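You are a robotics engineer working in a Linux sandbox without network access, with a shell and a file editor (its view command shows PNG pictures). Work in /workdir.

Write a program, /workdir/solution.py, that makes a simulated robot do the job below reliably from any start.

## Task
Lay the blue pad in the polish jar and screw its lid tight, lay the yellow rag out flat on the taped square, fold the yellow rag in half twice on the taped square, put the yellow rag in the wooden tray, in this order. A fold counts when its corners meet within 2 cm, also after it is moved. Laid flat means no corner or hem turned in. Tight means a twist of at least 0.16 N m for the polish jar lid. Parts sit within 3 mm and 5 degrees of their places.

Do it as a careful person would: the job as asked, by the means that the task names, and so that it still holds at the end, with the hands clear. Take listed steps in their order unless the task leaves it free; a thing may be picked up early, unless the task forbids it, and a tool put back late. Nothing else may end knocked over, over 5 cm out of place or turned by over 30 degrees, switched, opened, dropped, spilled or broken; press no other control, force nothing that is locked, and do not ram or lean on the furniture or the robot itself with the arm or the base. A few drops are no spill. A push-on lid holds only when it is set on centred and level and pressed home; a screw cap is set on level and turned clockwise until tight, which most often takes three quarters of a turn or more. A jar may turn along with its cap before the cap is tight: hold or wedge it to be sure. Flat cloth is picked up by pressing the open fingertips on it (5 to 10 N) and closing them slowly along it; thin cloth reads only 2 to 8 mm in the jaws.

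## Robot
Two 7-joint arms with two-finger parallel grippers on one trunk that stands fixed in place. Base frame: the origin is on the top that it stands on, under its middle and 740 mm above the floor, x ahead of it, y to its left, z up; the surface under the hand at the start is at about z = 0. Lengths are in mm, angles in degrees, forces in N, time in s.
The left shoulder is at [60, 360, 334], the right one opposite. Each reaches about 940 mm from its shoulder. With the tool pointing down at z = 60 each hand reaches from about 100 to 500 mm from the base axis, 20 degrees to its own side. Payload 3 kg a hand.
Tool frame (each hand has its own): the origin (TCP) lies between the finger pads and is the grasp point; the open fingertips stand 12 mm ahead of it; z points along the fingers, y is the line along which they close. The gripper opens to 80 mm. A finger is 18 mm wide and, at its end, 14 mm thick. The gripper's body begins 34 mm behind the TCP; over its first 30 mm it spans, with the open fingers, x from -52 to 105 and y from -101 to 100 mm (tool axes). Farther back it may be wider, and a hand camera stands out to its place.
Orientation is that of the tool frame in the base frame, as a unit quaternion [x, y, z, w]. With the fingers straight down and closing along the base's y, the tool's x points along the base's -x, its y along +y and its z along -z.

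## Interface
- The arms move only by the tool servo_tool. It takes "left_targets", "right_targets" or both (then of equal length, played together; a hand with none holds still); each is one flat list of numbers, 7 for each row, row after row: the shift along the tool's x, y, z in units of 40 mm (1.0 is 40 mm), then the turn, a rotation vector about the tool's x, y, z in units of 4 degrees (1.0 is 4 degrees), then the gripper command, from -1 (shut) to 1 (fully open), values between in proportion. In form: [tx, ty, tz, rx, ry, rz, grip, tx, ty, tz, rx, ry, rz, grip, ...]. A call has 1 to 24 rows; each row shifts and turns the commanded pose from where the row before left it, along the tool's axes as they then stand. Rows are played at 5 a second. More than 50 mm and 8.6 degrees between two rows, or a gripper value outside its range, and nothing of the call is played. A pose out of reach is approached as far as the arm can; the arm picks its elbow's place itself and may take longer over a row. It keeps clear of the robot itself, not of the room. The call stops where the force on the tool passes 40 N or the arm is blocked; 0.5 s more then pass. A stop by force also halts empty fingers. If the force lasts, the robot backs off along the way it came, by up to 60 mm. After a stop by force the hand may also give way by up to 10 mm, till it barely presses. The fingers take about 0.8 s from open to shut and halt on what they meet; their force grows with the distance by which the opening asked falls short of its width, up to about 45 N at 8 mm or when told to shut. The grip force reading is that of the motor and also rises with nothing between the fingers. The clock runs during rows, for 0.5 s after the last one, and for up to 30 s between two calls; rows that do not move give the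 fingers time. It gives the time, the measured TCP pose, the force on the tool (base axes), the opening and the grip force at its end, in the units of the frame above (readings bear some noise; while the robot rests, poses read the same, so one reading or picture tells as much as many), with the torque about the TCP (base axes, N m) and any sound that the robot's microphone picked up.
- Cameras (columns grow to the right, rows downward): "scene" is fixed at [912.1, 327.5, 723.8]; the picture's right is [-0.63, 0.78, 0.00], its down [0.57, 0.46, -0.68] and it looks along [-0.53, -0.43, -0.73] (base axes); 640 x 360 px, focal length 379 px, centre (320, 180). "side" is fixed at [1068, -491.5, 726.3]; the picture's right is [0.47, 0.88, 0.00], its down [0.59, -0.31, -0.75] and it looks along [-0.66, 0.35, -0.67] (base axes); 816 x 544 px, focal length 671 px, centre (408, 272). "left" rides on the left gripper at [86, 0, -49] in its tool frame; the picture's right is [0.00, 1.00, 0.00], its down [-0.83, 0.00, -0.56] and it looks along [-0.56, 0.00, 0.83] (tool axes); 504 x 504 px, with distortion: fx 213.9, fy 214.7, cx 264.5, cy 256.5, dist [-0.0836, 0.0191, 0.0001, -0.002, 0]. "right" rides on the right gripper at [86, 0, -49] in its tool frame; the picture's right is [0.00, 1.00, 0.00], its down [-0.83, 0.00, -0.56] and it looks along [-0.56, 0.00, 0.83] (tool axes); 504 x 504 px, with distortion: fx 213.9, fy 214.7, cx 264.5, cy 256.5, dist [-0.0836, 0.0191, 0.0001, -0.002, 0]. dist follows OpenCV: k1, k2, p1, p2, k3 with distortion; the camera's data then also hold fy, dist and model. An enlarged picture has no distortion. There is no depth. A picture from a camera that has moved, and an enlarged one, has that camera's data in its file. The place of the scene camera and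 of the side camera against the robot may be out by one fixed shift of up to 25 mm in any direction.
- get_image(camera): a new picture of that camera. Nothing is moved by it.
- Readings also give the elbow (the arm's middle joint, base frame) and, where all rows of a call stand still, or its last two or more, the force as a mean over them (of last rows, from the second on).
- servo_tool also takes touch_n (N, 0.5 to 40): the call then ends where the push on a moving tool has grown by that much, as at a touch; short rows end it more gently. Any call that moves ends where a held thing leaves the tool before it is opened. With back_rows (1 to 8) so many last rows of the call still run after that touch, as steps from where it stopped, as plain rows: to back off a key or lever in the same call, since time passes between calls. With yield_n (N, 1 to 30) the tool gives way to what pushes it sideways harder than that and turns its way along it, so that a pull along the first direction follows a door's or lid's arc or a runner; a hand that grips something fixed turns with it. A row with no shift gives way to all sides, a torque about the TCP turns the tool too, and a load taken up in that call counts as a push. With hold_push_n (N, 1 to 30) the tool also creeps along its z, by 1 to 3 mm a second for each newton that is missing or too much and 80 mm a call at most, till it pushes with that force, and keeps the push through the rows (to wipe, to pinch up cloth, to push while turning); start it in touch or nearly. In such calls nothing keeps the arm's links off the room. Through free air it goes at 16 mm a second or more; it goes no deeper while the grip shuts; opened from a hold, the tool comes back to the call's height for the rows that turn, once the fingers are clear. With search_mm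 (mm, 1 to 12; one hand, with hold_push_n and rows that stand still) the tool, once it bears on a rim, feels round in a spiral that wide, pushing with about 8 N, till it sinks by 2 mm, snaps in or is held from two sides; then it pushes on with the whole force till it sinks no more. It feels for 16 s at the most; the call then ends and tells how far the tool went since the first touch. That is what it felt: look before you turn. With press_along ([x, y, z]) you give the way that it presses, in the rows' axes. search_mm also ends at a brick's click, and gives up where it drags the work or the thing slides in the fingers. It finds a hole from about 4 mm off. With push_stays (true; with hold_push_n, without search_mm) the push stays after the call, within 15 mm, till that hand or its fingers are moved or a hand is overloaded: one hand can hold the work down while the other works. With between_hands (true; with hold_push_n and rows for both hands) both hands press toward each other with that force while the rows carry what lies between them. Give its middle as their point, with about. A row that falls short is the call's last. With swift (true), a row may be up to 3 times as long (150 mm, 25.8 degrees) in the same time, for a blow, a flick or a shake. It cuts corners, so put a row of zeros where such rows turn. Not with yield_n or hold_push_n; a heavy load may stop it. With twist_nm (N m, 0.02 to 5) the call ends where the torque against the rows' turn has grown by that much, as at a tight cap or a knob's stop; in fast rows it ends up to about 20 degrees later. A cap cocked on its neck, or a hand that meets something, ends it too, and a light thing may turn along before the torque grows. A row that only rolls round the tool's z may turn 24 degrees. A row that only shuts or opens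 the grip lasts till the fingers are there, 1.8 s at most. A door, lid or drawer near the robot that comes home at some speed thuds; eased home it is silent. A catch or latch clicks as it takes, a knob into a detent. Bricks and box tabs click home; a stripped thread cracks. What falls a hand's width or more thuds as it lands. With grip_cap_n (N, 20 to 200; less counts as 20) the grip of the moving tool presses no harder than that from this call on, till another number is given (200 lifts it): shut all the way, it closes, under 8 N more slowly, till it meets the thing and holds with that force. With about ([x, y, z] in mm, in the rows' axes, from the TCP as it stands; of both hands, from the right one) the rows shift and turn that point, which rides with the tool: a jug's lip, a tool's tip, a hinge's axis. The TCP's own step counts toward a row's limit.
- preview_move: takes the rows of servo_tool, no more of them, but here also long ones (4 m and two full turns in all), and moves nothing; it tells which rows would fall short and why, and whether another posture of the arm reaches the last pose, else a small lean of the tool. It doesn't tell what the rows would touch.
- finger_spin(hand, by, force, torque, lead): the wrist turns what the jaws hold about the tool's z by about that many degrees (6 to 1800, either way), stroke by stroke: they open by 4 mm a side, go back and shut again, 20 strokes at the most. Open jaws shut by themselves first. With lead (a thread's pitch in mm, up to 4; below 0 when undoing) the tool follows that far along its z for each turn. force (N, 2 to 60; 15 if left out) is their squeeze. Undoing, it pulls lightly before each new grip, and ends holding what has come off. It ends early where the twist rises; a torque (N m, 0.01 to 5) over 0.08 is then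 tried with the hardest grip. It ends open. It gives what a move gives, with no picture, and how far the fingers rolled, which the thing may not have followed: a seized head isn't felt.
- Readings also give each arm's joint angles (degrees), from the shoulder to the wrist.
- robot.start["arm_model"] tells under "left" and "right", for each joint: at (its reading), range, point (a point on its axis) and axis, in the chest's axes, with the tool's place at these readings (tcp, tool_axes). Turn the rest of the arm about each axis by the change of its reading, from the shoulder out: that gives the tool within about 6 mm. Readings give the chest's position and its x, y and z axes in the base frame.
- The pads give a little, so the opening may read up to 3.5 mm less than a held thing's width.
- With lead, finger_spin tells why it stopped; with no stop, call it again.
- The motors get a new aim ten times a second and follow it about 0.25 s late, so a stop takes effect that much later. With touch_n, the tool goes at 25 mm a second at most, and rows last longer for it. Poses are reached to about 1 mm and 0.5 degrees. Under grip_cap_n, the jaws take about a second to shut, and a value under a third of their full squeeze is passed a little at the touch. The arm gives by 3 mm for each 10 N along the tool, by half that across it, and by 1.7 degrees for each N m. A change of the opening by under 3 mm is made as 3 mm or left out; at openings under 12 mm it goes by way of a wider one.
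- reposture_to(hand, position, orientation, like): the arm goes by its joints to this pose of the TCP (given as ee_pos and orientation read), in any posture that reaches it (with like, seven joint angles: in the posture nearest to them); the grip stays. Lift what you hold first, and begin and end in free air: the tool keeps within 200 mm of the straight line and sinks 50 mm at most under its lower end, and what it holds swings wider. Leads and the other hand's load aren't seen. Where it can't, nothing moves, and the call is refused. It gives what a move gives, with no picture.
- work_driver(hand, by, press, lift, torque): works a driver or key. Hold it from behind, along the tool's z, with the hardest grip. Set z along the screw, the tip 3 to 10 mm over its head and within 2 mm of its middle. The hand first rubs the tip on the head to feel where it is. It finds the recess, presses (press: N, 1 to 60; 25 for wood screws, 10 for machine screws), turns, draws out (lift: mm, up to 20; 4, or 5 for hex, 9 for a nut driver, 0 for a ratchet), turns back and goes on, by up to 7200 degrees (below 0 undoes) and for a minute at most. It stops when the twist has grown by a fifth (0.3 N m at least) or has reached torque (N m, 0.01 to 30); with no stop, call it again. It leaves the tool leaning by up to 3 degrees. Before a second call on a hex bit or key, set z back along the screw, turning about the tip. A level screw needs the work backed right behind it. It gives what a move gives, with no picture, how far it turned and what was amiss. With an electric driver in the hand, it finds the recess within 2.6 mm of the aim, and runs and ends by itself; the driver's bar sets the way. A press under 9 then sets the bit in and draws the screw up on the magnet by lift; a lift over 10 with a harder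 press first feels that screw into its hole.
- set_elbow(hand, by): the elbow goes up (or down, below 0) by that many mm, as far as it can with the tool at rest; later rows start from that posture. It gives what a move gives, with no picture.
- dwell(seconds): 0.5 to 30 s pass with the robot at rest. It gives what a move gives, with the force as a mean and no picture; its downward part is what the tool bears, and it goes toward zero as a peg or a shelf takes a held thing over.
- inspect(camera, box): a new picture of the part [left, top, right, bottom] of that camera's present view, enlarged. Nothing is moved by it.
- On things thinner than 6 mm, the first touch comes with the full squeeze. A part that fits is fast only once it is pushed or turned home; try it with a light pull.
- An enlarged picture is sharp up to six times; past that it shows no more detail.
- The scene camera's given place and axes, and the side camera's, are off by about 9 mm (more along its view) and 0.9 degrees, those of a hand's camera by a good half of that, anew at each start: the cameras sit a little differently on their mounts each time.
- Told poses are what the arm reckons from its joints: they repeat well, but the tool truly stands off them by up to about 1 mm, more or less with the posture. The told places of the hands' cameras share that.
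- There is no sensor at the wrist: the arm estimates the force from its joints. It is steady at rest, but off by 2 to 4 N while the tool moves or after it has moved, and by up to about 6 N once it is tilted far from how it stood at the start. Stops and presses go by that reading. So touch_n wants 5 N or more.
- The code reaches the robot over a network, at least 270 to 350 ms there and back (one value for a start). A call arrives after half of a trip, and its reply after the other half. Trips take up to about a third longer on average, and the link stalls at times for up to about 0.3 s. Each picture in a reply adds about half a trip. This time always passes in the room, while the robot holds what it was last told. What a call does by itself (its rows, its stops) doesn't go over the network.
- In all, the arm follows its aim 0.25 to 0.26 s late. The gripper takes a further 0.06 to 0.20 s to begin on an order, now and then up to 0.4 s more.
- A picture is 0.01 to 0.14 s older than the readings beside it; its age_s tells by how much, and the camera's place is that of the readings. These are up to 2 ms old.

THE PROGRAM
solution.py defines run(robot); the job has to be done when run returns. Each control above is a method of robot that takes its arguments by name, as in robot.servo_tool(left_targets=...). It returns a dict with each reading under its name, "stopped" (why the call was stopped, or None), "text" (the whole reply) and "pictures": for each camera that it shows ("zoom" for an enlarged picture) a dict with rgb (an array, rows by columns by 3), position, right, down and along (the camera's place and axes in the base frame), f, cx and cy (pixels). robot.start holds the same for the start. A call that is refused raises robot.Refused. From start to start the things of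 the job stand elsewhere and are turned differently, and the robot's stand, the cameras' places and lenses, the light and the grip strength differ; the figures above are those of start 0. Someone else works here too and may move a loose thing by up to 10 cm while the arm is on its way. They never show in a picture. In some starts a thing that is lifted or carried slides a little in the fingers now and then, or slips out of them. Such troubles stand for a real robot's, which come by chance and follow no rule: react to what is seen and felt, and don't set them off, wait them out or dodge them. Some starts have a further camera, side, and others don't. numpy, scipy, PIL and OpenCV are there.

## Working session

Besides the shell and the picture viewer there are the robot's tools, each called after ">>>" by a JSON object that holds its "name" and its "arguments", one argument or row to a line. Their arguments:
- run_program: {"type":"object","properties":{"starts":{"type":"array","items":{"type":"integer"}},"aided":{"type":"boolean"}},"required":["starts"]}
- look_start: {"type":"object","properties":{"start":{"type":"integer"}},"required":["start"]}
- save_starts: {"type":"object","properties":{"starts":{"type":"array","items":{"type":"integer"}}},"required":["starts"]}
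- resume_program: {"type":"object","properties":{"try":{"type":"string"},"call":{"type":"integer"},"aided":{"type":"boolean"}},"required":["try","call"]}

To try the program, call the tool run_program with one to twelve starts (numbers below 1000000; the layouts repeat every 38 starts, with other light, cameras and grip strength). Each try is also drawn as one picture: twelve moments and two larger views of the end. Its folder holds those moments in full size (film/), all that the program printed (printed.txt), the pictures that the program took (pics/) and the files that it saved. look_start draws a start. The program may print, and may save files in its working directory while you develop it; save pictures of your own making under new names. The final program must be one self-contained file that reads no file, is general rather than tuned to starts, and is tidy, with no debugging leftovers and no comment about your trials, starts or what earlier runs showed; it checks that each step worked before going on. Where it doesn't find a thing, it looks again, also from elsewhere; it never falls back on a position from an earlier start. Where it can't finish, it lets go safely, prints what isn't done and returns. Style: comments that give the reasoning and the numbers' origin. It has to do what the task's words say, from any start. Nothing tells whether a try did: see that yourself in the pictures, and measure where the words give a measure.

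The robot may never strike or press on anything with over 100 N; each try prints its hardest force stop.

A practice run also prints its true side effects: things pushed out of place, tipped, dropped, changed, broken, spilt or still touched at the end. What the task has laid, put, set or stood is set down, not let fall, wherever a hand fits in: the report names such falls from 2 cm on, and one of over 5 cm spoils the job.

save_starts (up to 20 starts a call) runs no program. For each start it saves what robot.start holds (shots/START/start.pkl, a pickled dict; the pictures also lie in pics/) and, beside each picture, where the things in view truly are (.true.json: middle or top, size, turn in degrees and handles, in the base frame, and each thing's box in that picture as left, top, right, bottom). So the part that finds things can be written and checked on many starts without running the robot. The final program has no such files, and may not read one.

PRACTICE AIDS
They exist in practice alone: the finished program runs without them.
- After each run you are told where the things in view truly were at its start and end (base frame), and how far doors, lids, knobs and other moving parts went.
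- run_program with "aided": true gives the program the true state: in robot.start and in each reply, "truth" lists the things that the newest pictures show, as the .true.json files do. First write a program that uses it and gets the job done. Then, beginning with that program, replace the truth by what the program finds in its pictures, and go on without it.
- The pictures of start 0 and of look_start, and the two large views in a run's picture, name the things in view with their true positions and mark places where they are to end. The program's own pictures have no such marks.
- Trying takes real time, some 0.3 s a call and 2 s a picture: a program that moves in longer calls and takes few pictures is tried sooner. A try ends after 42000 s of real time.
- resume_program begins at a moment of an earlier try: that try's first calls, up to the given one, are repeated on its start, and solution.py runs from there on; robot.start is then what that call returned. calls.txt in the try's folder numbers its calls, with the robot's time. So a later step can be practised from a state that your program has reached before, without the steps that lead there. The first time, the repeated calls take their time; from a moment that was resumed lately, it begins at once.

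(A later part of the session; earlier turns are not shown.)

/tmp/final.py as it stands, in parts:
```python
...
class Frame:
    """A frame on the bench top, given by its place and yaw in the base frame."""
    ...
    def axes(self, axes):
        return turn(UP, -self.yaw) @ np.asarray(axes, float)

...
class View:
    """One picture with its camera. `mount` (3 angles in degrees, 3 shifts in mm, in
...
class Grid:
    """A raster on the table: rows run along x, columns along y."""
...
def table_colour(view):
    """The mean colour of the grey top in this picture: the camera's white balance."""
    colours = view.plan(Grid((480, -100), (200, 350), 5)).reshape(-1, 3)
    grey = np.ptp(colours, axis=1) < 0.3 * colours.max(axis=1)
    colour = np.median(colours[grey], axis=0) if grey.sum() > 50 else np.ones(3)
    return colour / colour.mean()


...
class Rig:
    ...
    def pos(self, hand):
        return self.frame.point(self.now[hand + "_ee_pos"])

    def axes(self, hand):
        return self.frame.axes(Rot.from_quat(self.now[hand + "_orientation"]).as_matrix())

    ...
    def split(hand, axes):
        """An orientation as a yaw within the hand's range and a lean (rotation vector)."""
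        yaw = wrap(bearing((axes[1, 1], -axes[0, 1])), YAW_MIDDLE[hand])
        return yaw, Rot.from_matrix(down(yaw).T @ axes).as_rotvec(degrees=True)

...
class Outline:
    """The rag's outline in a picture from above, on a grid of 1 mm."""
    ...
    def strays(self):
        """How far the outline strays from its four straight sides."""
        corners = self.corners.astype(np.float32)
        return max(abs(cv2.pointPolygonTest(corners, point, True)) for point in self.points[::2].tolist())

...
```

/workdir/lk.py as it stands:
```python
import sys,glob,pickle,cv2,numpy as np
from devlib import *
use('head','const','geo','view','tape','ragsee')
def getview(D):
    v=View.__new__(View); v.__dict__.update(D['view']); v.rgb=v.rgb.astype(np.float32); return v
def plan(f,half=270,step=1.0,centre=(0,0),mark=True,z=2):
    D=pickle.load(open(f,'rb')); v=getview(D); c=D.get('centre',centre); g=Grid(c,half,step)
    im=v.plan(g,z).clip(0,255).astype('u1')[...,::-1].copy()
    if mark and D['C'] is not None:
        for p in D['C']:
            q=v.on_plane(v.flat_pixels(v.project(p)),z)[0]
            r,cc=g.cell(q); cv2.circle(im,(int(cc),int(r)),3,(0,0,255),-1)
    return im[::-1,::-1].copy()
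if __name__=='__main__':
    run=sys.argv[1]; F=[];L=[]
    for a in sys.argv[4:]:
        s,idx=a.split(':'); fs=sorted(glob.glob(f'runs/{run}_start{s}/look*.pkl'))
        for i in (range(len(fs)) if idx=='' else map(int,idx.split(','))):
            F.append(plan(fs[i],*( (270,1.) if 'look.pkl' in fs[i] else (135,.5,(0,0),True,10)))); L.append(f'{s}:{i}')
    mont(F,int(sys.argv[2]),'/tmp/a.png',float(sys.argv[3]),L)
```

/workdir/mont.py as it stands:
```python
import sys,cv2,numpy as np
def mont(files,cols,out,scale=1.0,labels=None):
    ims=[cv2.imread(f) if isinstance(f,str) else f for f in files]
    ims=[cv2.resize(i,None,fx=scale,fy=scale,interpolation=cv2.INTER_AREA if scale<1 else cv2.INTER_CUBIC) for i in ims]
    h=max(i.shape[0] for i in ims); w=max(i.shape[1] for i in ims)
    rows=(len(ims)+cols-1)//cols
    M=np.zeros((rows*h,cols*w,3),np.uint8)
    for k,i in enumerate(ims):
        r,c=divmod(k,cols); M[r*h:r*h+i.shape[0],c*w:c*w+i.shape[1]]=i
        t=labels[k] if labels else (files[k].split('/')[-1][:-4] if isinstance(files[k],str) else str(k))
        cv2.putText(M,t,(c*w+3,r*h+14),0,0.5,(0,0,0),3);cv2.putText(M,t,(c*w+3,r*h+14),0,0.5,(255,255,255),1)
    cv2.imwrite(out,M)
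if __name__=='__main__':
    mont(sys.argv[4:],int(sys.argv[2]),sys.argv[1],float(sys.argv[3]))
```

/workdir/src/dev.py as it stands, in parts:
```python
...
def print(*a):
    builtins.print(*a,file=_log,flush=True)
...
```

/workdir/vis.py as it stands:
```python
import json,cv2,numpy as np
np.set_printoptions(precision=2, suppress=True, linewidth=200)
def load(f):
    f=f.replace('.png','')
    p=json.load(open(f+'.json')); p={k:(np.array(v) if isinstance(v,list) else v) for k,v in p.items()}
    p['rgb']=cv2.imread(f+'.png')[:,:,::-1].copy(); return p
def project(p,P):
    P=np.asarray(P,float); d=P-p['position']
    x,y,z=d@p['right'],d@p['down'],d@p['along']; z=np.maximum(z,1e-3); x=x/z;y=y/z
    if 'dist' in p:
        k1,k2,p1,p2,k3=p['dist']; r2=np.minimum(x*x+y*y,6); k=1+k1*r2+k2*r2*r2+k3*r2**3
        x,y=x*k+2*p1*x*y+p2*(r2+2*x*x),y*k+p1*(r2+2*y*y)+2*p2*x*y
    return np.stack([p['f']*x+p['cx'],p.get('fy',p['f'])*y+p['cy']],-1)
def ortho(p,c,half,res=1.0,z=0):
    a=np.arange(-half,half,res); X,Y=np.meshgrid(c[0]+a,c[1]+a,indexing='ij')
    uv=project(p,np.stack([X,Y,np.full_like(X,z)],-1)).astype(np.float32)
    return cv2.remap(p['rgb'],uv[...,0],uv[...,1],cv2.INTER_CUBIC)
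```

View /workdir/runs/054_start301/film.png

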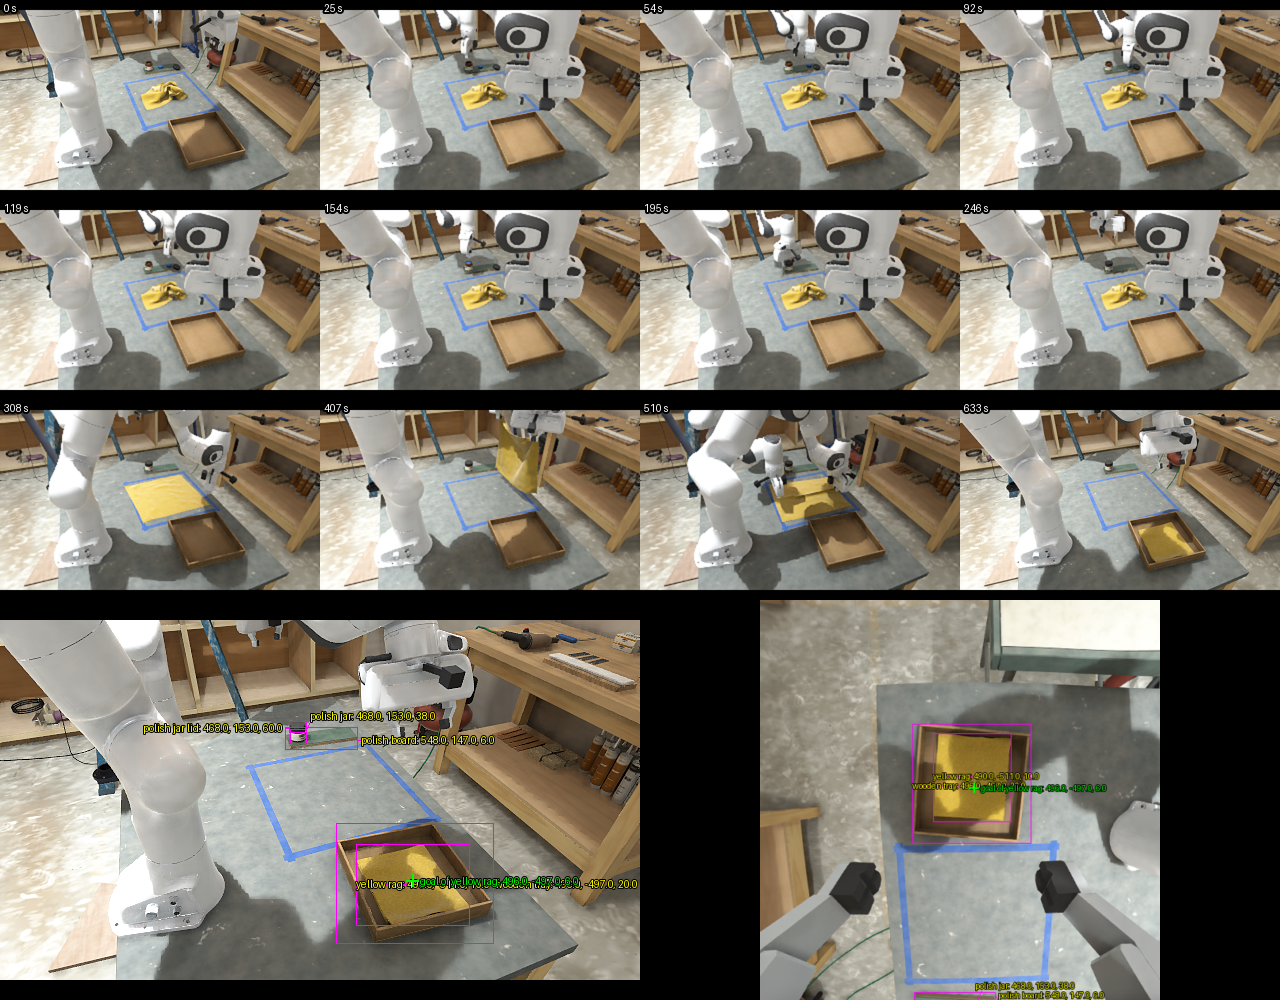

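```bash
cd /workdir && cat devlib.py | head -30; cat > t_final.py <<'E'
import glob,sys,json
from lk import *
run=sys.argv[1]; F=[];L=[]
for d in sorted(glob.glob(f'runs/{run}_start*')):
    s=int(d.split('start')[1]); n=s%38; fr=Frame((430 if n in(11,12,33) else 480,-190 if n in (9,32,37) else -140),0)
    seq=[]; fs=sorted(glob.glob(d+'/pics/*_right.png'))
    wh=np.median([table_colour(View(load(f))) for f in fs[:4]],axis=0).astype('f4')
    for f in fs[4:]:
        v=View(load(f),None,fr); v.rgb/=wh
        if v.axes[2,2]>-.95: continue
        tray=v.pos[1]<-200; g=Grid((0,-350) if tray else (0,0),260); o=Outline(v,g,10 if tray else 2)
        seq.append((tray,o,v,g,f))
    sq=[x for x in seq if not x[0]]
    pick=sq[-3:]+[seq[-1]]
    print(s,' '.join('%d'%(x[1].area/1e3) for x in sq),'|',*['%s s%d e%d'%(np.round(x[1].sides).astype(int).tolist(),x[1].strays(),np.abs(x[1].corners).max()) for x in pick[:3]],'| jar pics',''.join(f.split('_')[-1][0] for f in sorted(glob.glob(d+'/pics/*.png'))[10:] if f<fs[4]))
    for x in pick:
        F.append(x[2].plan(x[3],2).clip(0,255).astype('u1')[::-1,::-1,::-1].copy()); L.append(str(s))
mont(F,8,'/tmp/a.png',.42,L)
E
python t_final.py 054
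```

```text
import glob,json,cv2,pickle,numpy as np,sys,time
from scipy.spatial.transform import Rotation as Rot
from scipy.optimize import least_squares
from scipy import ndimage
from vis import load
from mont import mont
np.set_printoptions(precision=2, suppress=True, linewidth=200)
def use(*names):
    import inspect
    G=inspect.stack()[1].frame.f_globals
    for n in names: exec(compile(open(f'/workdir/src/{n}.py').read(),n,'exec'),G)
def truth(s):
    T={}
    for c in ('scene','side','left','right'):
        for t in json.load(open(f'/workdir/shots/{s%38}/pics/000_{c}.true.json'))['things']:
            if 'centre' in t or t['name']=='taped square': T[t['name']]=t
    return T
300 32 116 119 119 60 32 | [365, 326, 362, 327] s2 e191 [368, 167, 365, 159] s4 e190 [191, 165, 188, 170] s4 e117 | jar pics lzzzzzzzzzzlzzzzzzzzzzzzzzzzzz
301 36 131 134 133 133 134 68 36 | [387, 346, 383, 349] s5 e211 [386, 176, 389, 176] s5 e204 [202, 176, 203, 181] s4 e128 | jar pics lzzzzzzzzzzzzzlzzzzzzzzzlzzzzzzlzzzzzzzzzzzzzzzzzz
302 32 118 121 120 61 32 | [365, 326, 364, 330] s3 e187 [368, 166, 368, 166] s4 e185 [192, 171, 191, 168] s3 e109 | jar pics lzzzzzzzzzzlzzzzzzzzzzzzzzzzzz
303 35 122 129 129 66 34 | [380, 336, 378, 342] s4 e195 [380, 171, 383, 171] s4 e192 [198, 173, 195, 173] s5 e111 | jar pics lzzzzzzzzzzlzzzzzzzzzzzzzzzzzz
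304 34 120 125 125 64 33 | [375, 332, 371, 337] s2 e190 [377, 171, 375, 169] s3 e191 [196, 172, 195, 171] s3 e113 | jar pics lzzzzzzzzzzlzzzzzzzzzzzzzzzzzz
305 33 114 122 121 62 32 | [368, 327, 366, 331] s3 e192 [366, 168, 369, 168] s4 e186 [192, 169, 189, 167] s4 e105 | jar pics lzzzzzzzzzzlzzzzzzzzzzzzzzzzzz
306 32 118 118 116 120 114 120 119 61 32 | [369, 324, 360, 331] s5 e190 [368, 166, 365, 165] s5 e184 [193, 167, 188, 169] s4 e112 | jar pics lzzzzzzzzzzlzzzzzzzzzzzzzzzzzz
307 33 119 120 120 61 32 | [372, 326, 360, 331] s7 e198 [367, 166, 367, 166] s3 e192 [193, 167, 187, 168] s4 e117 | jar pics lzzzzzzzzzzlzzzzzzzzzzzzzzzzzz
308 34 116 121 123 123 124 63 33 | [375, 334, 368, 332] s5 e202 [373, 170, 372, 168] s3 e190 [193, 170, 193, 169] s3 e110 | jar pics lzzzzzzzzzzlzzzzzzzzzzzzzlzzzzzzzzzzzzzz
309 34 123 125 126 64 34 | [372, 337, 378, 335] s6 e201 [380, 171, 374, 170] s4 e191 [195, 172, 196, 173] s2 e114 | jar pics lzzzzzzzzzzlzzzzzzzzzzzzzlzzzzzzzzzzzzzz
310 35 126 128 126 127 127 128 127 65 34 | [373, 333, 376, 342] s5 e194 [374, 172, 381, 172] s5 e191 [196, 174, 198, 174] s3 e115 | jar pics lzzzzzzzzzzlzzzzzzzzzzzzzzzzzz
311 33 119 121 121 122 62 32 | [370, 330, 368, 330] s6 e193 [371, 169, 371, 165] s5 e189 [193, 170, 192, 170] s4 e106 | jar pics lzzzzzzzzzzlzzzzzzzzzzzzzzzzzz
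```

View /tmp/a.png

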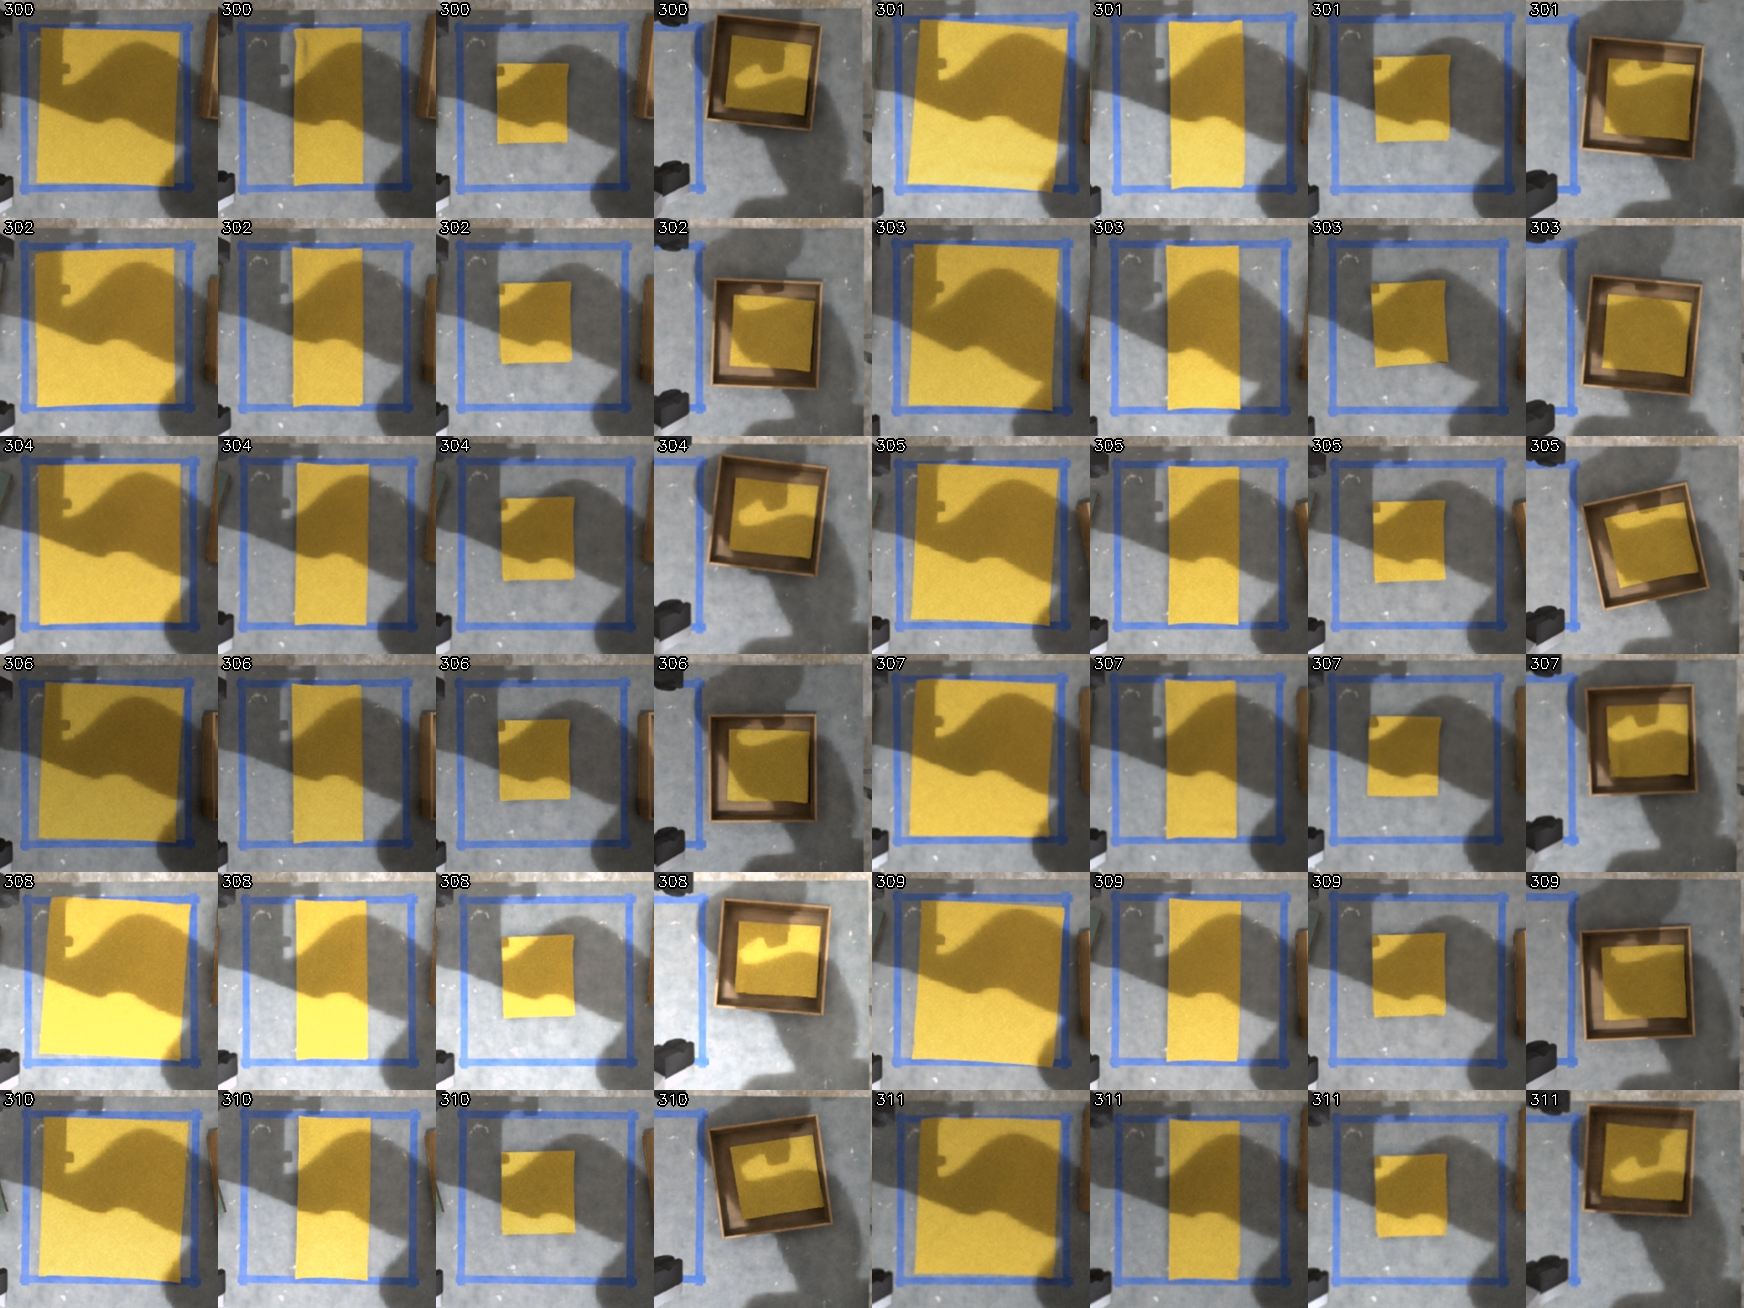

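```bash
cd /workdir; ls; cmp solution.py old/final54.py && echo same; wc -l solution.py
```

```text
b.sh
build.sh
bx.sh
cams.py
cl.py
cl2.sh
devlib.py
final.py
lg.sh
lk.py
lv.py
mk_looks.py
mk_set.py
mock.py
mont.py
old
pics
pm.py
runs
shots
solution.py
sp.py
src
start0
strip.py
summ.py
t_cal.py
t_close.py
t_dark.py
t_final.py
t_fit.py
t_fold.py
t_grip.py
t_h.py
t_jar.py
t_line.py
t_mid.py
t_multi.py
t_multi2.py
t_multi3.py
t_multi4.py
t_out.py
t_pair.py
t_pair2.py
t_pinch.py
t_rag.py
t_side.py
t_yel.py
t_yel2.py
vis.py
zm.sh
same
1453 solution.py
```

>>> {"name": "run_program", "arguments": {
  "starts": [312,313,314,315,316,317,318,319,320,321,322,323]
}}

```text
start 312: the program ran to its end; ended at 1456 s after 482 calls; force stops 0; side effects: none; picture: runs/055_start312/film.png
truly, at the start (base frame, mm): polish jar middle [427.0, 191.0, 38.0], turned 173.0 degrees; blue polish pad middle [506.0, 181.0, 20.0], turned 173.0 degrees; polish jar lid middle [618.0, 124.0, 14.0], turned 142.0 degrees; yellow rag middle [472.0, -135.0, 19.0], its own corners [[579.0, -167.0, 1.0], [546.0, -86.0, 1.0], [496.0, -42.0, 24.0], [334.0, -226.0, 2.0]], 29% lying open; taped square top [480.0, -140.0, 0.0], turned 90.0 degrees; wooden tray top [561.0, -490.0, 6.0], turned 86.0 degrees; polish board middle [506.0, 181.0, 6.0], turned 173.0 degrees; wooden tray middle [561.0, -490.0, 20.0], turned 86.0 degrees
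truly, at the end (base frame, mm): polish jar middle [424.0, 196.0, 38.0], turned 127.0 degrees; blue polish pad middle [424.0, 197.0, 53.0], turned 7.0 degrees; polish jar lid middle [424.0, 196.0, 60.0], turned 118.0 degrees; yellow rag middle [560.0, -502.0, 10.0], its own corners [[493.0, -401.0, 20.0], [498.0, -407.0, 32.0], [489.0, -408.0, 7.0], [498.0, -402.0, 9.0]], 26% lying open; taped square top [480.0, -140.0, 0.0], turned 90.0 degrees; wooden tray top [561.0, -492.0, 6.0], turned 86.0 degrees; polish board middle [507.0, 181.0, 6.0], turned 173.0 degrees; wooden tray middle [561.0, -492.0, 20.0], turned 86.0 degrees

start 313: the program ran to its end; ended at 2278 s after 778 calls; force stops 2, the hardest at 40 N; side effects: none; picture: runs/055_start313/film.png
truly, at the start (base frame, mm): polish jar middle [483.0, 136.0, 38.0], turned 166.0 degrees; blue polish pad middle [561.0, 116.0, 20.0], turned 166.0 degrees; polish jar lid middle [617.0, 62.0, 19.0], turned -118.0 degrees; yellow rag middle [472.0, -185.0, 19.0], its own corners [[579.0, -217.0, 1.0], [546.0, -136.0, 1.0], [496.0, -92.0, 24.0], [334.0, -276.0, 2.0]], 29% lying open; taped square top [480.0, -190.0, 0.0], turned 90.0 degrees; wooden tray top [489.0, -533.0, 6.0], turned 89.0 degrees; polish board middle [561.0, 116.0, 6.0], turned 166.0 degrees; wooden tray middle [489.0, -533.0, 20.0], turned 89.0 degrees
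truly, at the end (base frame, mm): polish jar middle [482.0, 137.0, 38.0], turned 123.0 degrees; blue polish pad middle [483.0, 137.0, 53.0], turned -6.0 degrees; polish jar lid middle [482.0, 137.0, 60.0], turned 116.0 degrees; yellow rag middle [490.0, -557.0, 10.0], its own corners [[405.0, -479.0, 7.0], [420.0, -493.0, 15.0], [404.0, -471.0, 19.0], [409.0, -472.0, 11.0]], 26% lying open; taped square top [480.0, -190.0, 0.0], turned 90.0 degrees; wooden tray top [489.0, -536.0, 6.0], turned 89.0 degrees; wooden tray middle [489.0, -536.0, 20.0], turned 89.0 degrees; polish board middle [561.0, 116.0, 6.0], turned 165.0 degrees

start 314: the program ran to its end; ended at 768 s after 289 calls; force stops 1, the hardest at 40 N; side effects: none; picture: runs/055_start314/film.png
truly, at the start (base frame, mm): polish jar middle [503.0, 168.0, 38.0], turned -175.0 degrees; blue polish pad middle [583.0, 175.0, 20.0], turned -175.0 degrees; polish jar lid middle [662.0, 182.0, 19.0], turned -175.0 degrees; yellow rag middle [472.0, -135.0, 19.0], its own corners [[579.0, -167.0, 1.0], [546.0, -86.0, 1.0], [496.0, -42.0, 24.0], [334.0, -226.0, 2.0]], 29% lying open; taped square top [480.0, -140.0, 0.0], turned 90.0 degrees; wooden tray top [567.0, -492.0, 6.0], turned 91.0 degrees; polish board middle [583.0, 175.0, 6.0], turned -175.0 degrees; wooden tray middle [567.0, -492.0, 20.0], turned 91.0 degrees
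truly, at the end (base frame, mm): polish jar middle [504.0, 170.0, 38.0], turned 145.0 degrees; blue polish pad middle [504.0, 169.0, 53.0], turned 15.0 degrees; polish jar lid middle [504.0, 170.0, 60.0], turned 94.0 degrees; yellow rag middle [561.0, -505.0, 10.0], its own corners [[480.0, -421.0, 7.0], [482.0, -415.0, 7.0], [481.0, -413.0, 10.0], [483.0, -413.0, 12.0]], 27% lying open; taped square top [480.0, -140.0, 0.0], turned 90.0 degrees; wooden tray top [567.0, -494.0, 6.0], turned 91.0 degrees; wooden tray middle [567.0, -494.0, 20.0], turned 91.0 degrees; polish board middle [584.0, 175.0, 6.0], turned -175.0 degrees

start 315: the program ran to its end; ended at 402 s after 186 calls; force stops 1, the hardest at 40 N; side effects: none; picture: runs/055_start315/film.png
truly, at the start (base frame, mm): polish jar middle [447.0, 170.0, 38.0], turned 173.0 degrees; blue polish pad middle [527.0, 161.0, 20.0], turned 173.0 degrees; polish jar lid middle [599.0, 118.0, 19.0], turned 31.0 degrees; yellow rag middle [422.0, -135.0, 19.0], its own corners [[529.0, -167.0, 1.0], [496.0, -86.0, 1.0], [446.0, -42.0, 24.0], [284.0, -226.0, 2.0]], 29% lying open; taped square top [430.0, -140.0, 0.0], turned 90.0 degrees; wooden tray top [515.0, -494.0, 6.0], turned 86.0 degrees; wooden tray middle [515.0, -494.0, 20.0], turned 86.0 degrees; polish board middle [527.0, 161.0, 6.0], turned 173.0 degrees
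truly, at the end (base frame, mm): polish jar middle [447.0, 170.0, 38.0], turned 141.0 degrees; blue polish pad middle [447.0, 170.0, 53.0], turned 24.0 degrees; polish jar lid middle [447.0, 170.0, 60.0], turned -87.0 degrees; yellow rag middle [508.0, -502.0, 10.0], its own corners [[429.0, -418.0, 7.0], [438.0, -412.0, 8.0], [433.0, -407.0, 8.0], [431.0, -409.0, 11.0]], 26% lying open; taped square top [430.0, -140.0, 0.0], turned 90.0 degrees; wooden tray top [515.0, -495.0, 6.0], turned 86.0 degrees; wooden tray middle [515.0, -495.0, 20.0], turned 86.0 degrees; polish board middle [527.0, 161.0, 6.0], turned 173.0 degrees

start 316: the program ran to its end; ended at 464 s after 193 calls; force stops 0; side effects: none; picture: runs/055_start316/film.png
truly, at the start (base frame, mm): polish jar middle [427.0, 194.0, 38.0], turned 166.0 degrees; blue polish pad middle [505.0, 175.0, 20.0], turned 166.0 degrees; polish jar lid middle [603.0, 127.0, 17.0], turned -44.0 degrees; yellow rag middle [422.0, -135.0, 19.0], its own corners [[529.0, -167.0, 1.0], [496.0, -86.0, 1.0], [446.0, -42.0, 24.0], [284.0, -226.0, 2.0]], 29% lying open; taped square top [430.0, -140.0, 0.0], turned 90.0 degrees; wooden tray top [465.0, -496.0, 6.0], turned 97.0 degrees; polish board middle [505.0, 175.0, 6.0], turned 166.0 degrees; wooden tray middle [465.0, -496.0, 20.0], turned 97.0 degrees
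truly, at the end (base frame, mm): polish jar middle [426.0, 197.0, 38.0], turned 124.0 degrees; blue polish pad middle [428.0, 197.0, 53.0], turned 13.0 degrees; polish jar lid middle [426.0, 197.0, 60.0], turned -73.0 degrees; yellow rag middle [466.0, -513.0, 10.0], its own corners [[376.0, -428.0, 12.0], [377.0, -429.0, 13.0], [377.0, -441.0, 10.0], [380.0, -430.0, 9.0]], 26% lying open; taped square top [430.0, -140.0, 0.0], turned 90.0 degrees; wooden tray top [465.0, -500.0, 6.0], turned 97.0 degrees; wooden tray middle [465.0, -500.0, 20.0], turned 97.0 degrees; polish board middle [505.0, 175.0, 6.0], turned 166.0 degrees

start 317: the program ran to its end; ended at 530 s after 243 calls; force stops 0; side effects: none; picture: runs/055_start317/film.png
truly, at the start (base frame, mm): polish jar middle [629.0, 94.0, 33.0], turned 82.0 degrees; blue polish pad middle [534.0, 183.0, 20.0], turned 163.0 degrees; polish jar lid middle [662.0, 181.0, 14.0], turned -101.0 degrees; yellow rag middle [472.0, -135.0, 19.0], its own corners [[579.0, -167.0, 1.0], [546.0, -86.0, 1.0], [496.0, -42.0, 24.0], [334.0, -226.0, 2.0]], 29% lying open; taped square top [480.0, -140.0, 0.0], turned 90.0 degrees; wooden tray top [498.0, -505.0, 6.0], turned 80.0 degrees; wooden tray middle [498.0, -505.0, 20.0], turned 80.0 degrees; polish board middle [534.0, 183.0, 6.0], turned 163.0 degrees
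truly, at the end (base frame, mm): polish jar middle [598.0, 154.0, 38.0], turned 37.0 degrees; blue polish pad middle [597.0, 154.0, 53.0], turned -170.0 degrees; polish jar lid middle [598.0, 154.0, 60.0], turned 148.0 degrees; yellow rag middle [495.0, -517.0, 10.0], its own corners [[434.0, -412.0, 14.0], [434.0, -414.0, 20.0], [429.0, -419.0, 10.0], [436.0, -414.0, 8.0]], 27% lying open; taped square top [480.0, -140.0, 0.0], turned 90.0 degrees; wooden tray top [498.0, -508.0, 6.0], turned 80.0 degrees; polish board middle [535.0, 183.0, 6.0], turned 163.0 degrees; wooden tray middle [498.0, -508.0, 20.0], turned 80.0 degrees

start 318: the program ran to its end; ended at 816 s after 310 calls; force stops 0; side effects: none; picture: runs/055_start318/film.png
truly, at the start (base frame, mm): polish jar middle [446.0, 176.0, 38.0], turned 172.0 degrees; blue polish pad middle [526.0, 166.0, 20.0], turned 172.0 degrees; polish jar lid middle [610.0, 171.0, 19.0], turned 82.0 degrees; yellow rag middle [472.0, -135.0, 19.0], its own corners [[579.0, -167.0, 1.0], [546.0, -86.0, 1.0], [496.0, -42.0, 24.0], [334.0, -226.0, 2.0]], 29% lying open; taped square top [480.0, -140.0, 0.0], turned 90.0 degrees; wooden tray top [477.0, -493.0, 6.0], turned 93.0 degrees; polish board middle [526.0, 166.0, 6.0], turned 172.0 degrees; wooden tray middle [477.0, -493.0, 20.0], turned 93.0 degrees
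truly, at the end (base frame, mm): polish jar middle [449.0, 178.0, 38.0], turned 129.0 degrees; blue polish pad middle [450.0, 177.0, 53.0], turned 12.0 degrees; polish jar lid middle [449.0, 178.0, 60.0], turned -19.0 degrees; yellow rag middle [475.0, -509.0, 10.0], its own corners [[386.0, -430.0, 10.0], [392.0, -424.0, 10.0], [391.0, -421.0, 15.0], [417.0, -442.0, 26.0]], 27% lying open; taped square top [480.0, -140.0, 0.0], turned 90.0 degrees; wooden tray top [478.0, -496.0, 6.0], turned 93.0 degrees; wooden tray middle [478.0, -496.0, 20.0], turned 93.0 degrees; polish board middle [526.0, 165.0, 6.0], turned 172.0 degrees

start 319: the program ran to its end; ended at 476 s after 192 calls; force stops 0; side effects: none; picture: runs/055_start319/film.png
truly, at the start (base frame, mm): polish jar middle [438.0, 193.0, 38.0], turned 178.0 degrees; blue polish pad middle [518.0, 190.0, 20.0], turned 178.0 degrees; polish jar lid middle [641.0, 180.0, 16.0], turned 121.0 degrees; yellow rag middle [472.0, -135.0, 19.0], its own corners [[579.0, -167.0, 1.0], [546.0, -86.0, 1.0], [496.0, -42.0, 24.0], [334.0, -226.0, 2.0]], 29% lying open; taped square top [480.0, -140.0, 0.0], turned 90.0 degrees; wooden tray top [556.0, -505.0, 6.0], turned 103.0 degrees; polish board middle [518.0, 190.0, 6.0], turned 178.0 degrees; wooden tray middle [556.0, -505.0, 20.0], turned 103.0 degrees
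truly, at the end (base frame, mm): polish jar middle [439.0, 197.0, 38.0], turned 128.0 degrees; blue polish pad middle [437.0, 198.0, 53.0], turned 7.0 degrees; polish jar lid middle [439.0, 197.0, 60.0], turned 53.0 degrees; yellow rag middle [556.0, -518.0, 10.0], its own corners [[458.0, -445.0, 10.0], [461.0, -446.0, 16.0], [459.0, -453.0, 8.0], [464.0, -444.0, 8.0]], 26% lying open; taped square top [480.0, -140.0, 0.0], turned 90.0 degrees; wooden tray top [557.0, -507.0, 6.0], turned 103.0 degrees; polish board middle [519.0, 190.0, 6.0], turned 177.0 degrees; wooden tray middle [557.0, -507.0, 20.0], turned 103.0 degrees

start 320: the program ran to its end; ended at 439 s after 188 calls; force stops 0; side effects: none; picture: runs/055_start320/film.png
truly, at the start (base frame, mm): polish jar middle [477.0, 158.0, 38.0], turned 176.0 degrees; blue polish pad middle [635.0, 120.0, 20.0], turned 175.0 degrees; polish jar lid middle [662.0, 192.0, 15.0], turned -144.0 degrees; yellow rag middle [472.0, -135.0, 19.0], its own corners [[579.0, -167.0, 1.0], [546.0, -86.0, 1.0], [496.0, -42.0, 24.0], [334.0, -226.0, 2.0]], 29% lying open; taped square top [480.0, -140.0, 0.0], turned 90.0 degrees; wooden tray top [498.0, -504.0, 6.0], turned 96.0 degrees; polish board middle [557.0, 153.0, 6.0], turned 176.0 degrees; wooden tray middle [498.0, -504.0, 20.0], turned 96.0 degrees
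truly, at the end (base frame, mm): polish jar middle [476.0, 160.0, 38.0], turned 134.0 degrees; blue polish pad middle [477.0, 161.0, 53.0], turned 138.0 degrees; polish jar lid middle [476.0, 160.0, 60.0], turned 93.0 degrees; yellow rag middle [496.0, -515.0, 10.0], its own corners [[408.0, -436.0, 7.0], [418.0, -433.0, 9.0], [410.0, -429.0, 14.0], [410.0, -430.0, 15.0]], 26% lying open; taped square top [480.0, -140.0, 0.0], turned 90.0 degrees; wooden tray top [498.0, -505.0, 6.0], turned 96.0 degrees; wooden tray middle [498.0, -505.0, 20.0], turned 96.0 degrees; polish board middle [558.0, 153.0, 6.0], turned 176.0 degrees

start 321: the program ran to its end; ended at 525 s after 212 calls; force stops 0; side effects: none; picture: runs/055_start321/film.png
truly, at the start (base frame, mm): polish jar middle [470.0, 143.0, 38.0], turned -164.0 degrees; blue polish pad middle [547.0, 165.0, 20.0], turned -164.0 degrees; polish jar lid middle [624.0, 187.0, 19.0], turned -164.0 degrees; yellow rag middle [472.0, -135.0, 19.0], its own corners [[579.0, -167.0, 1.0], [546.0, -86.0, 1.0], [496.0, -42.0, 24.0], [334.0, -226.0, 2.0]], 29% lying open; taped square top [480.0, -140.0, 0.0], turned 90.0 degrees; wooden tray top [581.0, -489.0, 6.0], turned 90.0 degrees; polish board middle [547.0, 165.0, 6.0], turned -164.0 degrees; wooden tray middle [581.0, -489.0, 20.0], turned 90.0 degrees
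truly, at the end (base frame, mm): polish jar middle [470.0, 142.0, 38.0], turned 153.0 degrees; blue polish pad middle [468.0, 143.0, 53.0], turned 12.0 degrees; polish jar lid middle [470.0, 142.0, 60.0], turned 75.0 degrees; yellow rag middle [577.0, -503.0, 10.0], its own corners [[502.0, -408.0, 9.0], [500.0, -412.0, 16.0], [497.0, -417.0, 7.0], [503.0, -409.0, 8.0]], 26% lying open; taped square top [480.0, -140.0, 0.0], turned 90.0 degrees; wooden tray top [581.0, -492.0, 6.0], turned 91.0 degrees; wooden tray middle [581.0, -492.0, 20.0], turned 91.0 degrees; polish board middle [548.0, 165.0, 6.0], turned -164.0 degrees

start 322: the program ran to its end; ended at 501 s after 194 calls; force stops 0; side effects: none; picture: runs/055_start322/film.png
truly, at the start (base frame, mm): polish jar middle [482.0, 151.0, 38.0], turned 178.0 degrees; blue polish pad middle [562.0, 148.0, 20.0], turned 178.0 degrees; polish jar lid middle [651.0, 192.0, 17.0], turned 150.0 degrees; yellow rag middle [472.0, -135.0, 19.0], its own corners [[579.0, -167.0, 1.0], [546.0, -86.0, 1.0], [496.0, -42.0, 24.0], [334.0, -226.0, 2.0]], 29% lying open; taped square top [480.0, -140.0, 0.0], turned 90.0 degrees; wooden tray top [570.0, -506.0, 6.0], turned 91.0 degrees; polish board middle [562.0, 148.0, 6.0], turned 178.0 degrees; wooden tray middle [570.0, -506.0, 20.0], turned 91.0 degrees
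truly, at the end (base frame, mm): polish jar middle [482.0, 152.0, 38.0], turned 138.0 degrees; blue polish pad middle [482.0, 152.0, 53.0], turned 16.0 degrees; polish jar lid middle [482.0, 152.0, 60.0], turned -35.0 degrees; yellow rag middle [568.0, -520.0, 10.0], its own corners [[488.0, -436.0, 7.0], [496.0, -431.0, 8.0], [488.0, -426.0, 12.0], [492.0, -427.0, 14.0]], 27% lying open; taped square top [480.0, -140.0, 0.0], turned 90.0 degrees; wooden tray top [570.0, -508.0, 6.0], turned 91.0 degrees; wooden tray middle [570.0, -508.0, 20.0], turned 91.0 degrees; polish board middle [563.0, 147.0, 6.0], turned 178.0 degrees

start 323: the program ran to its end; ended at 254 s after 133 calls; force stops 0; side effects: none; picture: runs/055_start323/film.png
truly, at the start (base frame, mm): polish jar middle [482.0, 174.0, 38.0], turned 176.0 degrees; blue polish pad middle [562.0, 169.0, 20.0], turned 176.0 degrees; polish jar lid middle [662.0, 123.0, 15.0], turned -66.0 degrees; yellow rag middle [472.0, -135.0, 19.0], its own corners [[579.0, -167.0, 1.0], [546.0, -86.0, 1.0], [496.0, -42.0, 24.0], [334.0, -226.0, 2.0]], 29% lying open; taped square top [480.0, -140.0, 0.0], turned 90.0 degrees; wooden tray top [505.0, -503.0, 6.0], turned 90.0 degrees; polish board middle [562.0, 169.0, 6.0], turned 176.0 degrees; wooden tray middle [505.0, -503.0, 20.0], turned 90.0 degrees
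truly, at the end (base frame, mm): polish jar middle [481.0, 175.0, 38.0], turned 134.0 degrees; blue polish pad middle [481.0, 176.0, 53.0], turned 8.0 degrees; polish jar lid middle [481.0, 175.0, 60.0], turned 47.0 degrees; yellow rag middle [472.0, -135.0, 19.0], its own corners [[579.0, -167.0, 1.0], [546.0, -86.0, 1.0], [496.0, -42.0, 24.0], [334.0, -226.0, 2.0]], 29% lying open; taped square top [480.0, -140.0, 0.0], turned 90.0 degrees; wooden tray top [505.0, -503.0, 6.0], turned 90.0 degrees; polish board middle [562.0, 169.0, 6.0], turned 176.0 degrees; wooden tray middle [505.0, -503.0, 20.0], turned 90.0 degrees
Not done: the rag laid flat, folded twice and put in the tray. Reason: the tray can't be found
```

```bash
cd /workdir; ls src; wc -l src/*; cat b.sh final.py; ls runs/055_start323 runs/055_start323/pics | head -80; tail -15 runs/055_start323/calls.txt | cut -c1-200
```

```text
const.py
core0.py
dev.py
dev2.py
dev3.py
dev4.py
e1.py
e10.py
e12.py
e13.py
e14.py
e15.py
e16.py
e17.py
e18.py
e19.py
e2.py
e3.py
e4.py
e5.py
e6.py
e7.py
e7a.py
e8.py
e9.py
eyes.py
geo.py
head.py
m10.py
m11.py
m12.py
m13.py
m14.py
m15.py
m16.py
m17.py
m18.py
m19.py
m20.py
m21.py
m22.py
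m23.py
m24.py
m25.py
m26.py
m27.py
m28.py
m29.py
m30.py
m31.py
m32.py
m33.py
m34.py
m35.py
m36.py
m37.py
m38.py
main.py
polish.py
rag.py
ragsee.py
rig.py
round.py
tape.py
view.py
x.py
    11 src/const.py
    76 src/core0.py
    19 src/dev.py
    52 src/dev2.py
    19 src/dev3.py
    23 src/dev4.py
    22 src/e1.py
    54 src/e10.py
    43 src/e12.py
    28 src/e13.py
    57 src/e14.py
    37 src/e15.py
    44 src/e16.py
    59 src/e17.py
    34 src/e18.py
    22 src/e19.py
    18 src/e2.py
    32 src/e3.py
    16 src/e4.py
    52 src/e5.py
    49 src/e6.py
    90 src/e7.py
    14 src/e7a.py
    16 src/e8.py
    89 src/e9.py
    57 src/eyes.py
    74 src/geo.py
    18 src/head.py
    44 src/m10.py
    82 src/m11.py
    46 src/m12.py
    34 src/m13.py
    26 src/m14.py
    21 src/m15.py
    22 src/m16.py
    25 src/m17.py
     8 src/m18.py
    10 src/m19.py
     8 src/m20.py
    10 src/m21.py
    12 src/m22.py
     8 src/m23.py
     9 src/m24.py
    10 src/m25.py
    17 src/m26.py
    31 src/m27.py
    52 src/m28.py
    16 src/m29.py
    17 src/m30.py
    26 src/m31.py
    15 src/m32.py
     1 src/m33.py
    14 src/m34.py
    30 src/m35.py
     2 src/m36.py
    14 src/m37.py
     2 src/m38.py
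    16 src/main.py
   266 src/polish.py
   439 src/rag.py
   118 src/ragsee.py
   182 src/rig.py
   124 src/round.py
   112 src/tape.py
    67 src/view.py
    14 src/x.py
  3075 total
#!/bin/bash
# b.sh part... : dev build with the common parts
cd /workdir; F=""; for n in head const geo view tape rig eyes round polish ragsee rag dev dev2 dev3 main dev4 "$@"; do F="$F src/$n.py"; done; cat $F > solution.py; python mock.py ${M:-0}; tail -${T:-3} /tmp/mock_start${M:-0}/log.txt | cut -c1-170
# builds the final solution.py (or the file named) without the development lines
import re,sys
out=[]
for n in 'head const geo view tape rig eyes round polish ragsee rag main'.split():
    lines=[l for l in open(f'/workdir/src/{n}.py').read().split('\n') if not l.rstrip().endswith('#dev')]
    out.append('\n'.join(lines).strip('\n'))
text=out[0]+'\n\n'+'\n\n\n'.join(out[1:])+'\n'
open(sys.argv[1] if len(sys.argv)>1 else '/workdir/solution.py','w').write(text)
compile(text,'solution.py','exec')
print(len(text.split('\n')),'lines; longest',max(map(len,text.split('\n'))),'; leftovers',re.findall(r'VAR|#dev|lst\(|truth',text))
runs/055_start323:
calls.txt
film
film.png
pics
printed.txt
solution.py

runs/055_start323/pics:
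000_left.json
000_left.png
000_right.json
000_right.png
000_scene.json
000_scene.png
000_side.json
000_side.png
002_left.json
002_left.png
003_right.json
003_right.png
006_left.json
006_left.png
007_right.json
007_right.png
009_left.json
009_left.png
010_right.json
010_right.png
015_left.json
015_left.png
018_zoom.json
018_zoom.png
021_zoom.json
021_zoom.png
023_zoom.json
023_zoom.png
026_zoom.json
026_zoom.png
029_zoom.json
029_zoom.png
031_zoom.json
031_zoom.png
034_zoom.json
034_zoom.png
036_zoom.json
036_zoom.png
040_zoom.json
040_zoom.png
049_zoom.json
049_zoom.png
054_left.json
054_left.png
057_zoom.json
057_zoom.png
060_zoom.json
060_zoom.png
062_zoom.json
062_zoom.png
064_zoom.json
064_zoom.png
068_zoom.json
068_zoom.png
070_zoom.json
070_zoom.png
073_zoom.json
073_zoom.png
075_zoom.json
075_zoom.png
078_zoom.json
078_zoom.png
082_zoom.json
082_zoom.png
084_zoom.json
084_zoom.png
086_zoom.json
086_zoom.png
089_zoom.json
089_zoom.png
093_left.json
119 225.3 s servo_tool
120 225.8 s inspect
121 227.9 s servo_tool
122 228.2 s inspect
123 233.4 s servo_tool
124 236.3 s reposture_to
125 237.3 s servo_tool
126 240.6 s reposture_to
127 244.1 s servo_tool
128 244.5 s get_image
129 246.8 s servo_tool
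130 247.2 s get_image
131 250.6 s servo_tool
132 251.0 s get_image
133 253.5 s servo_tool
```

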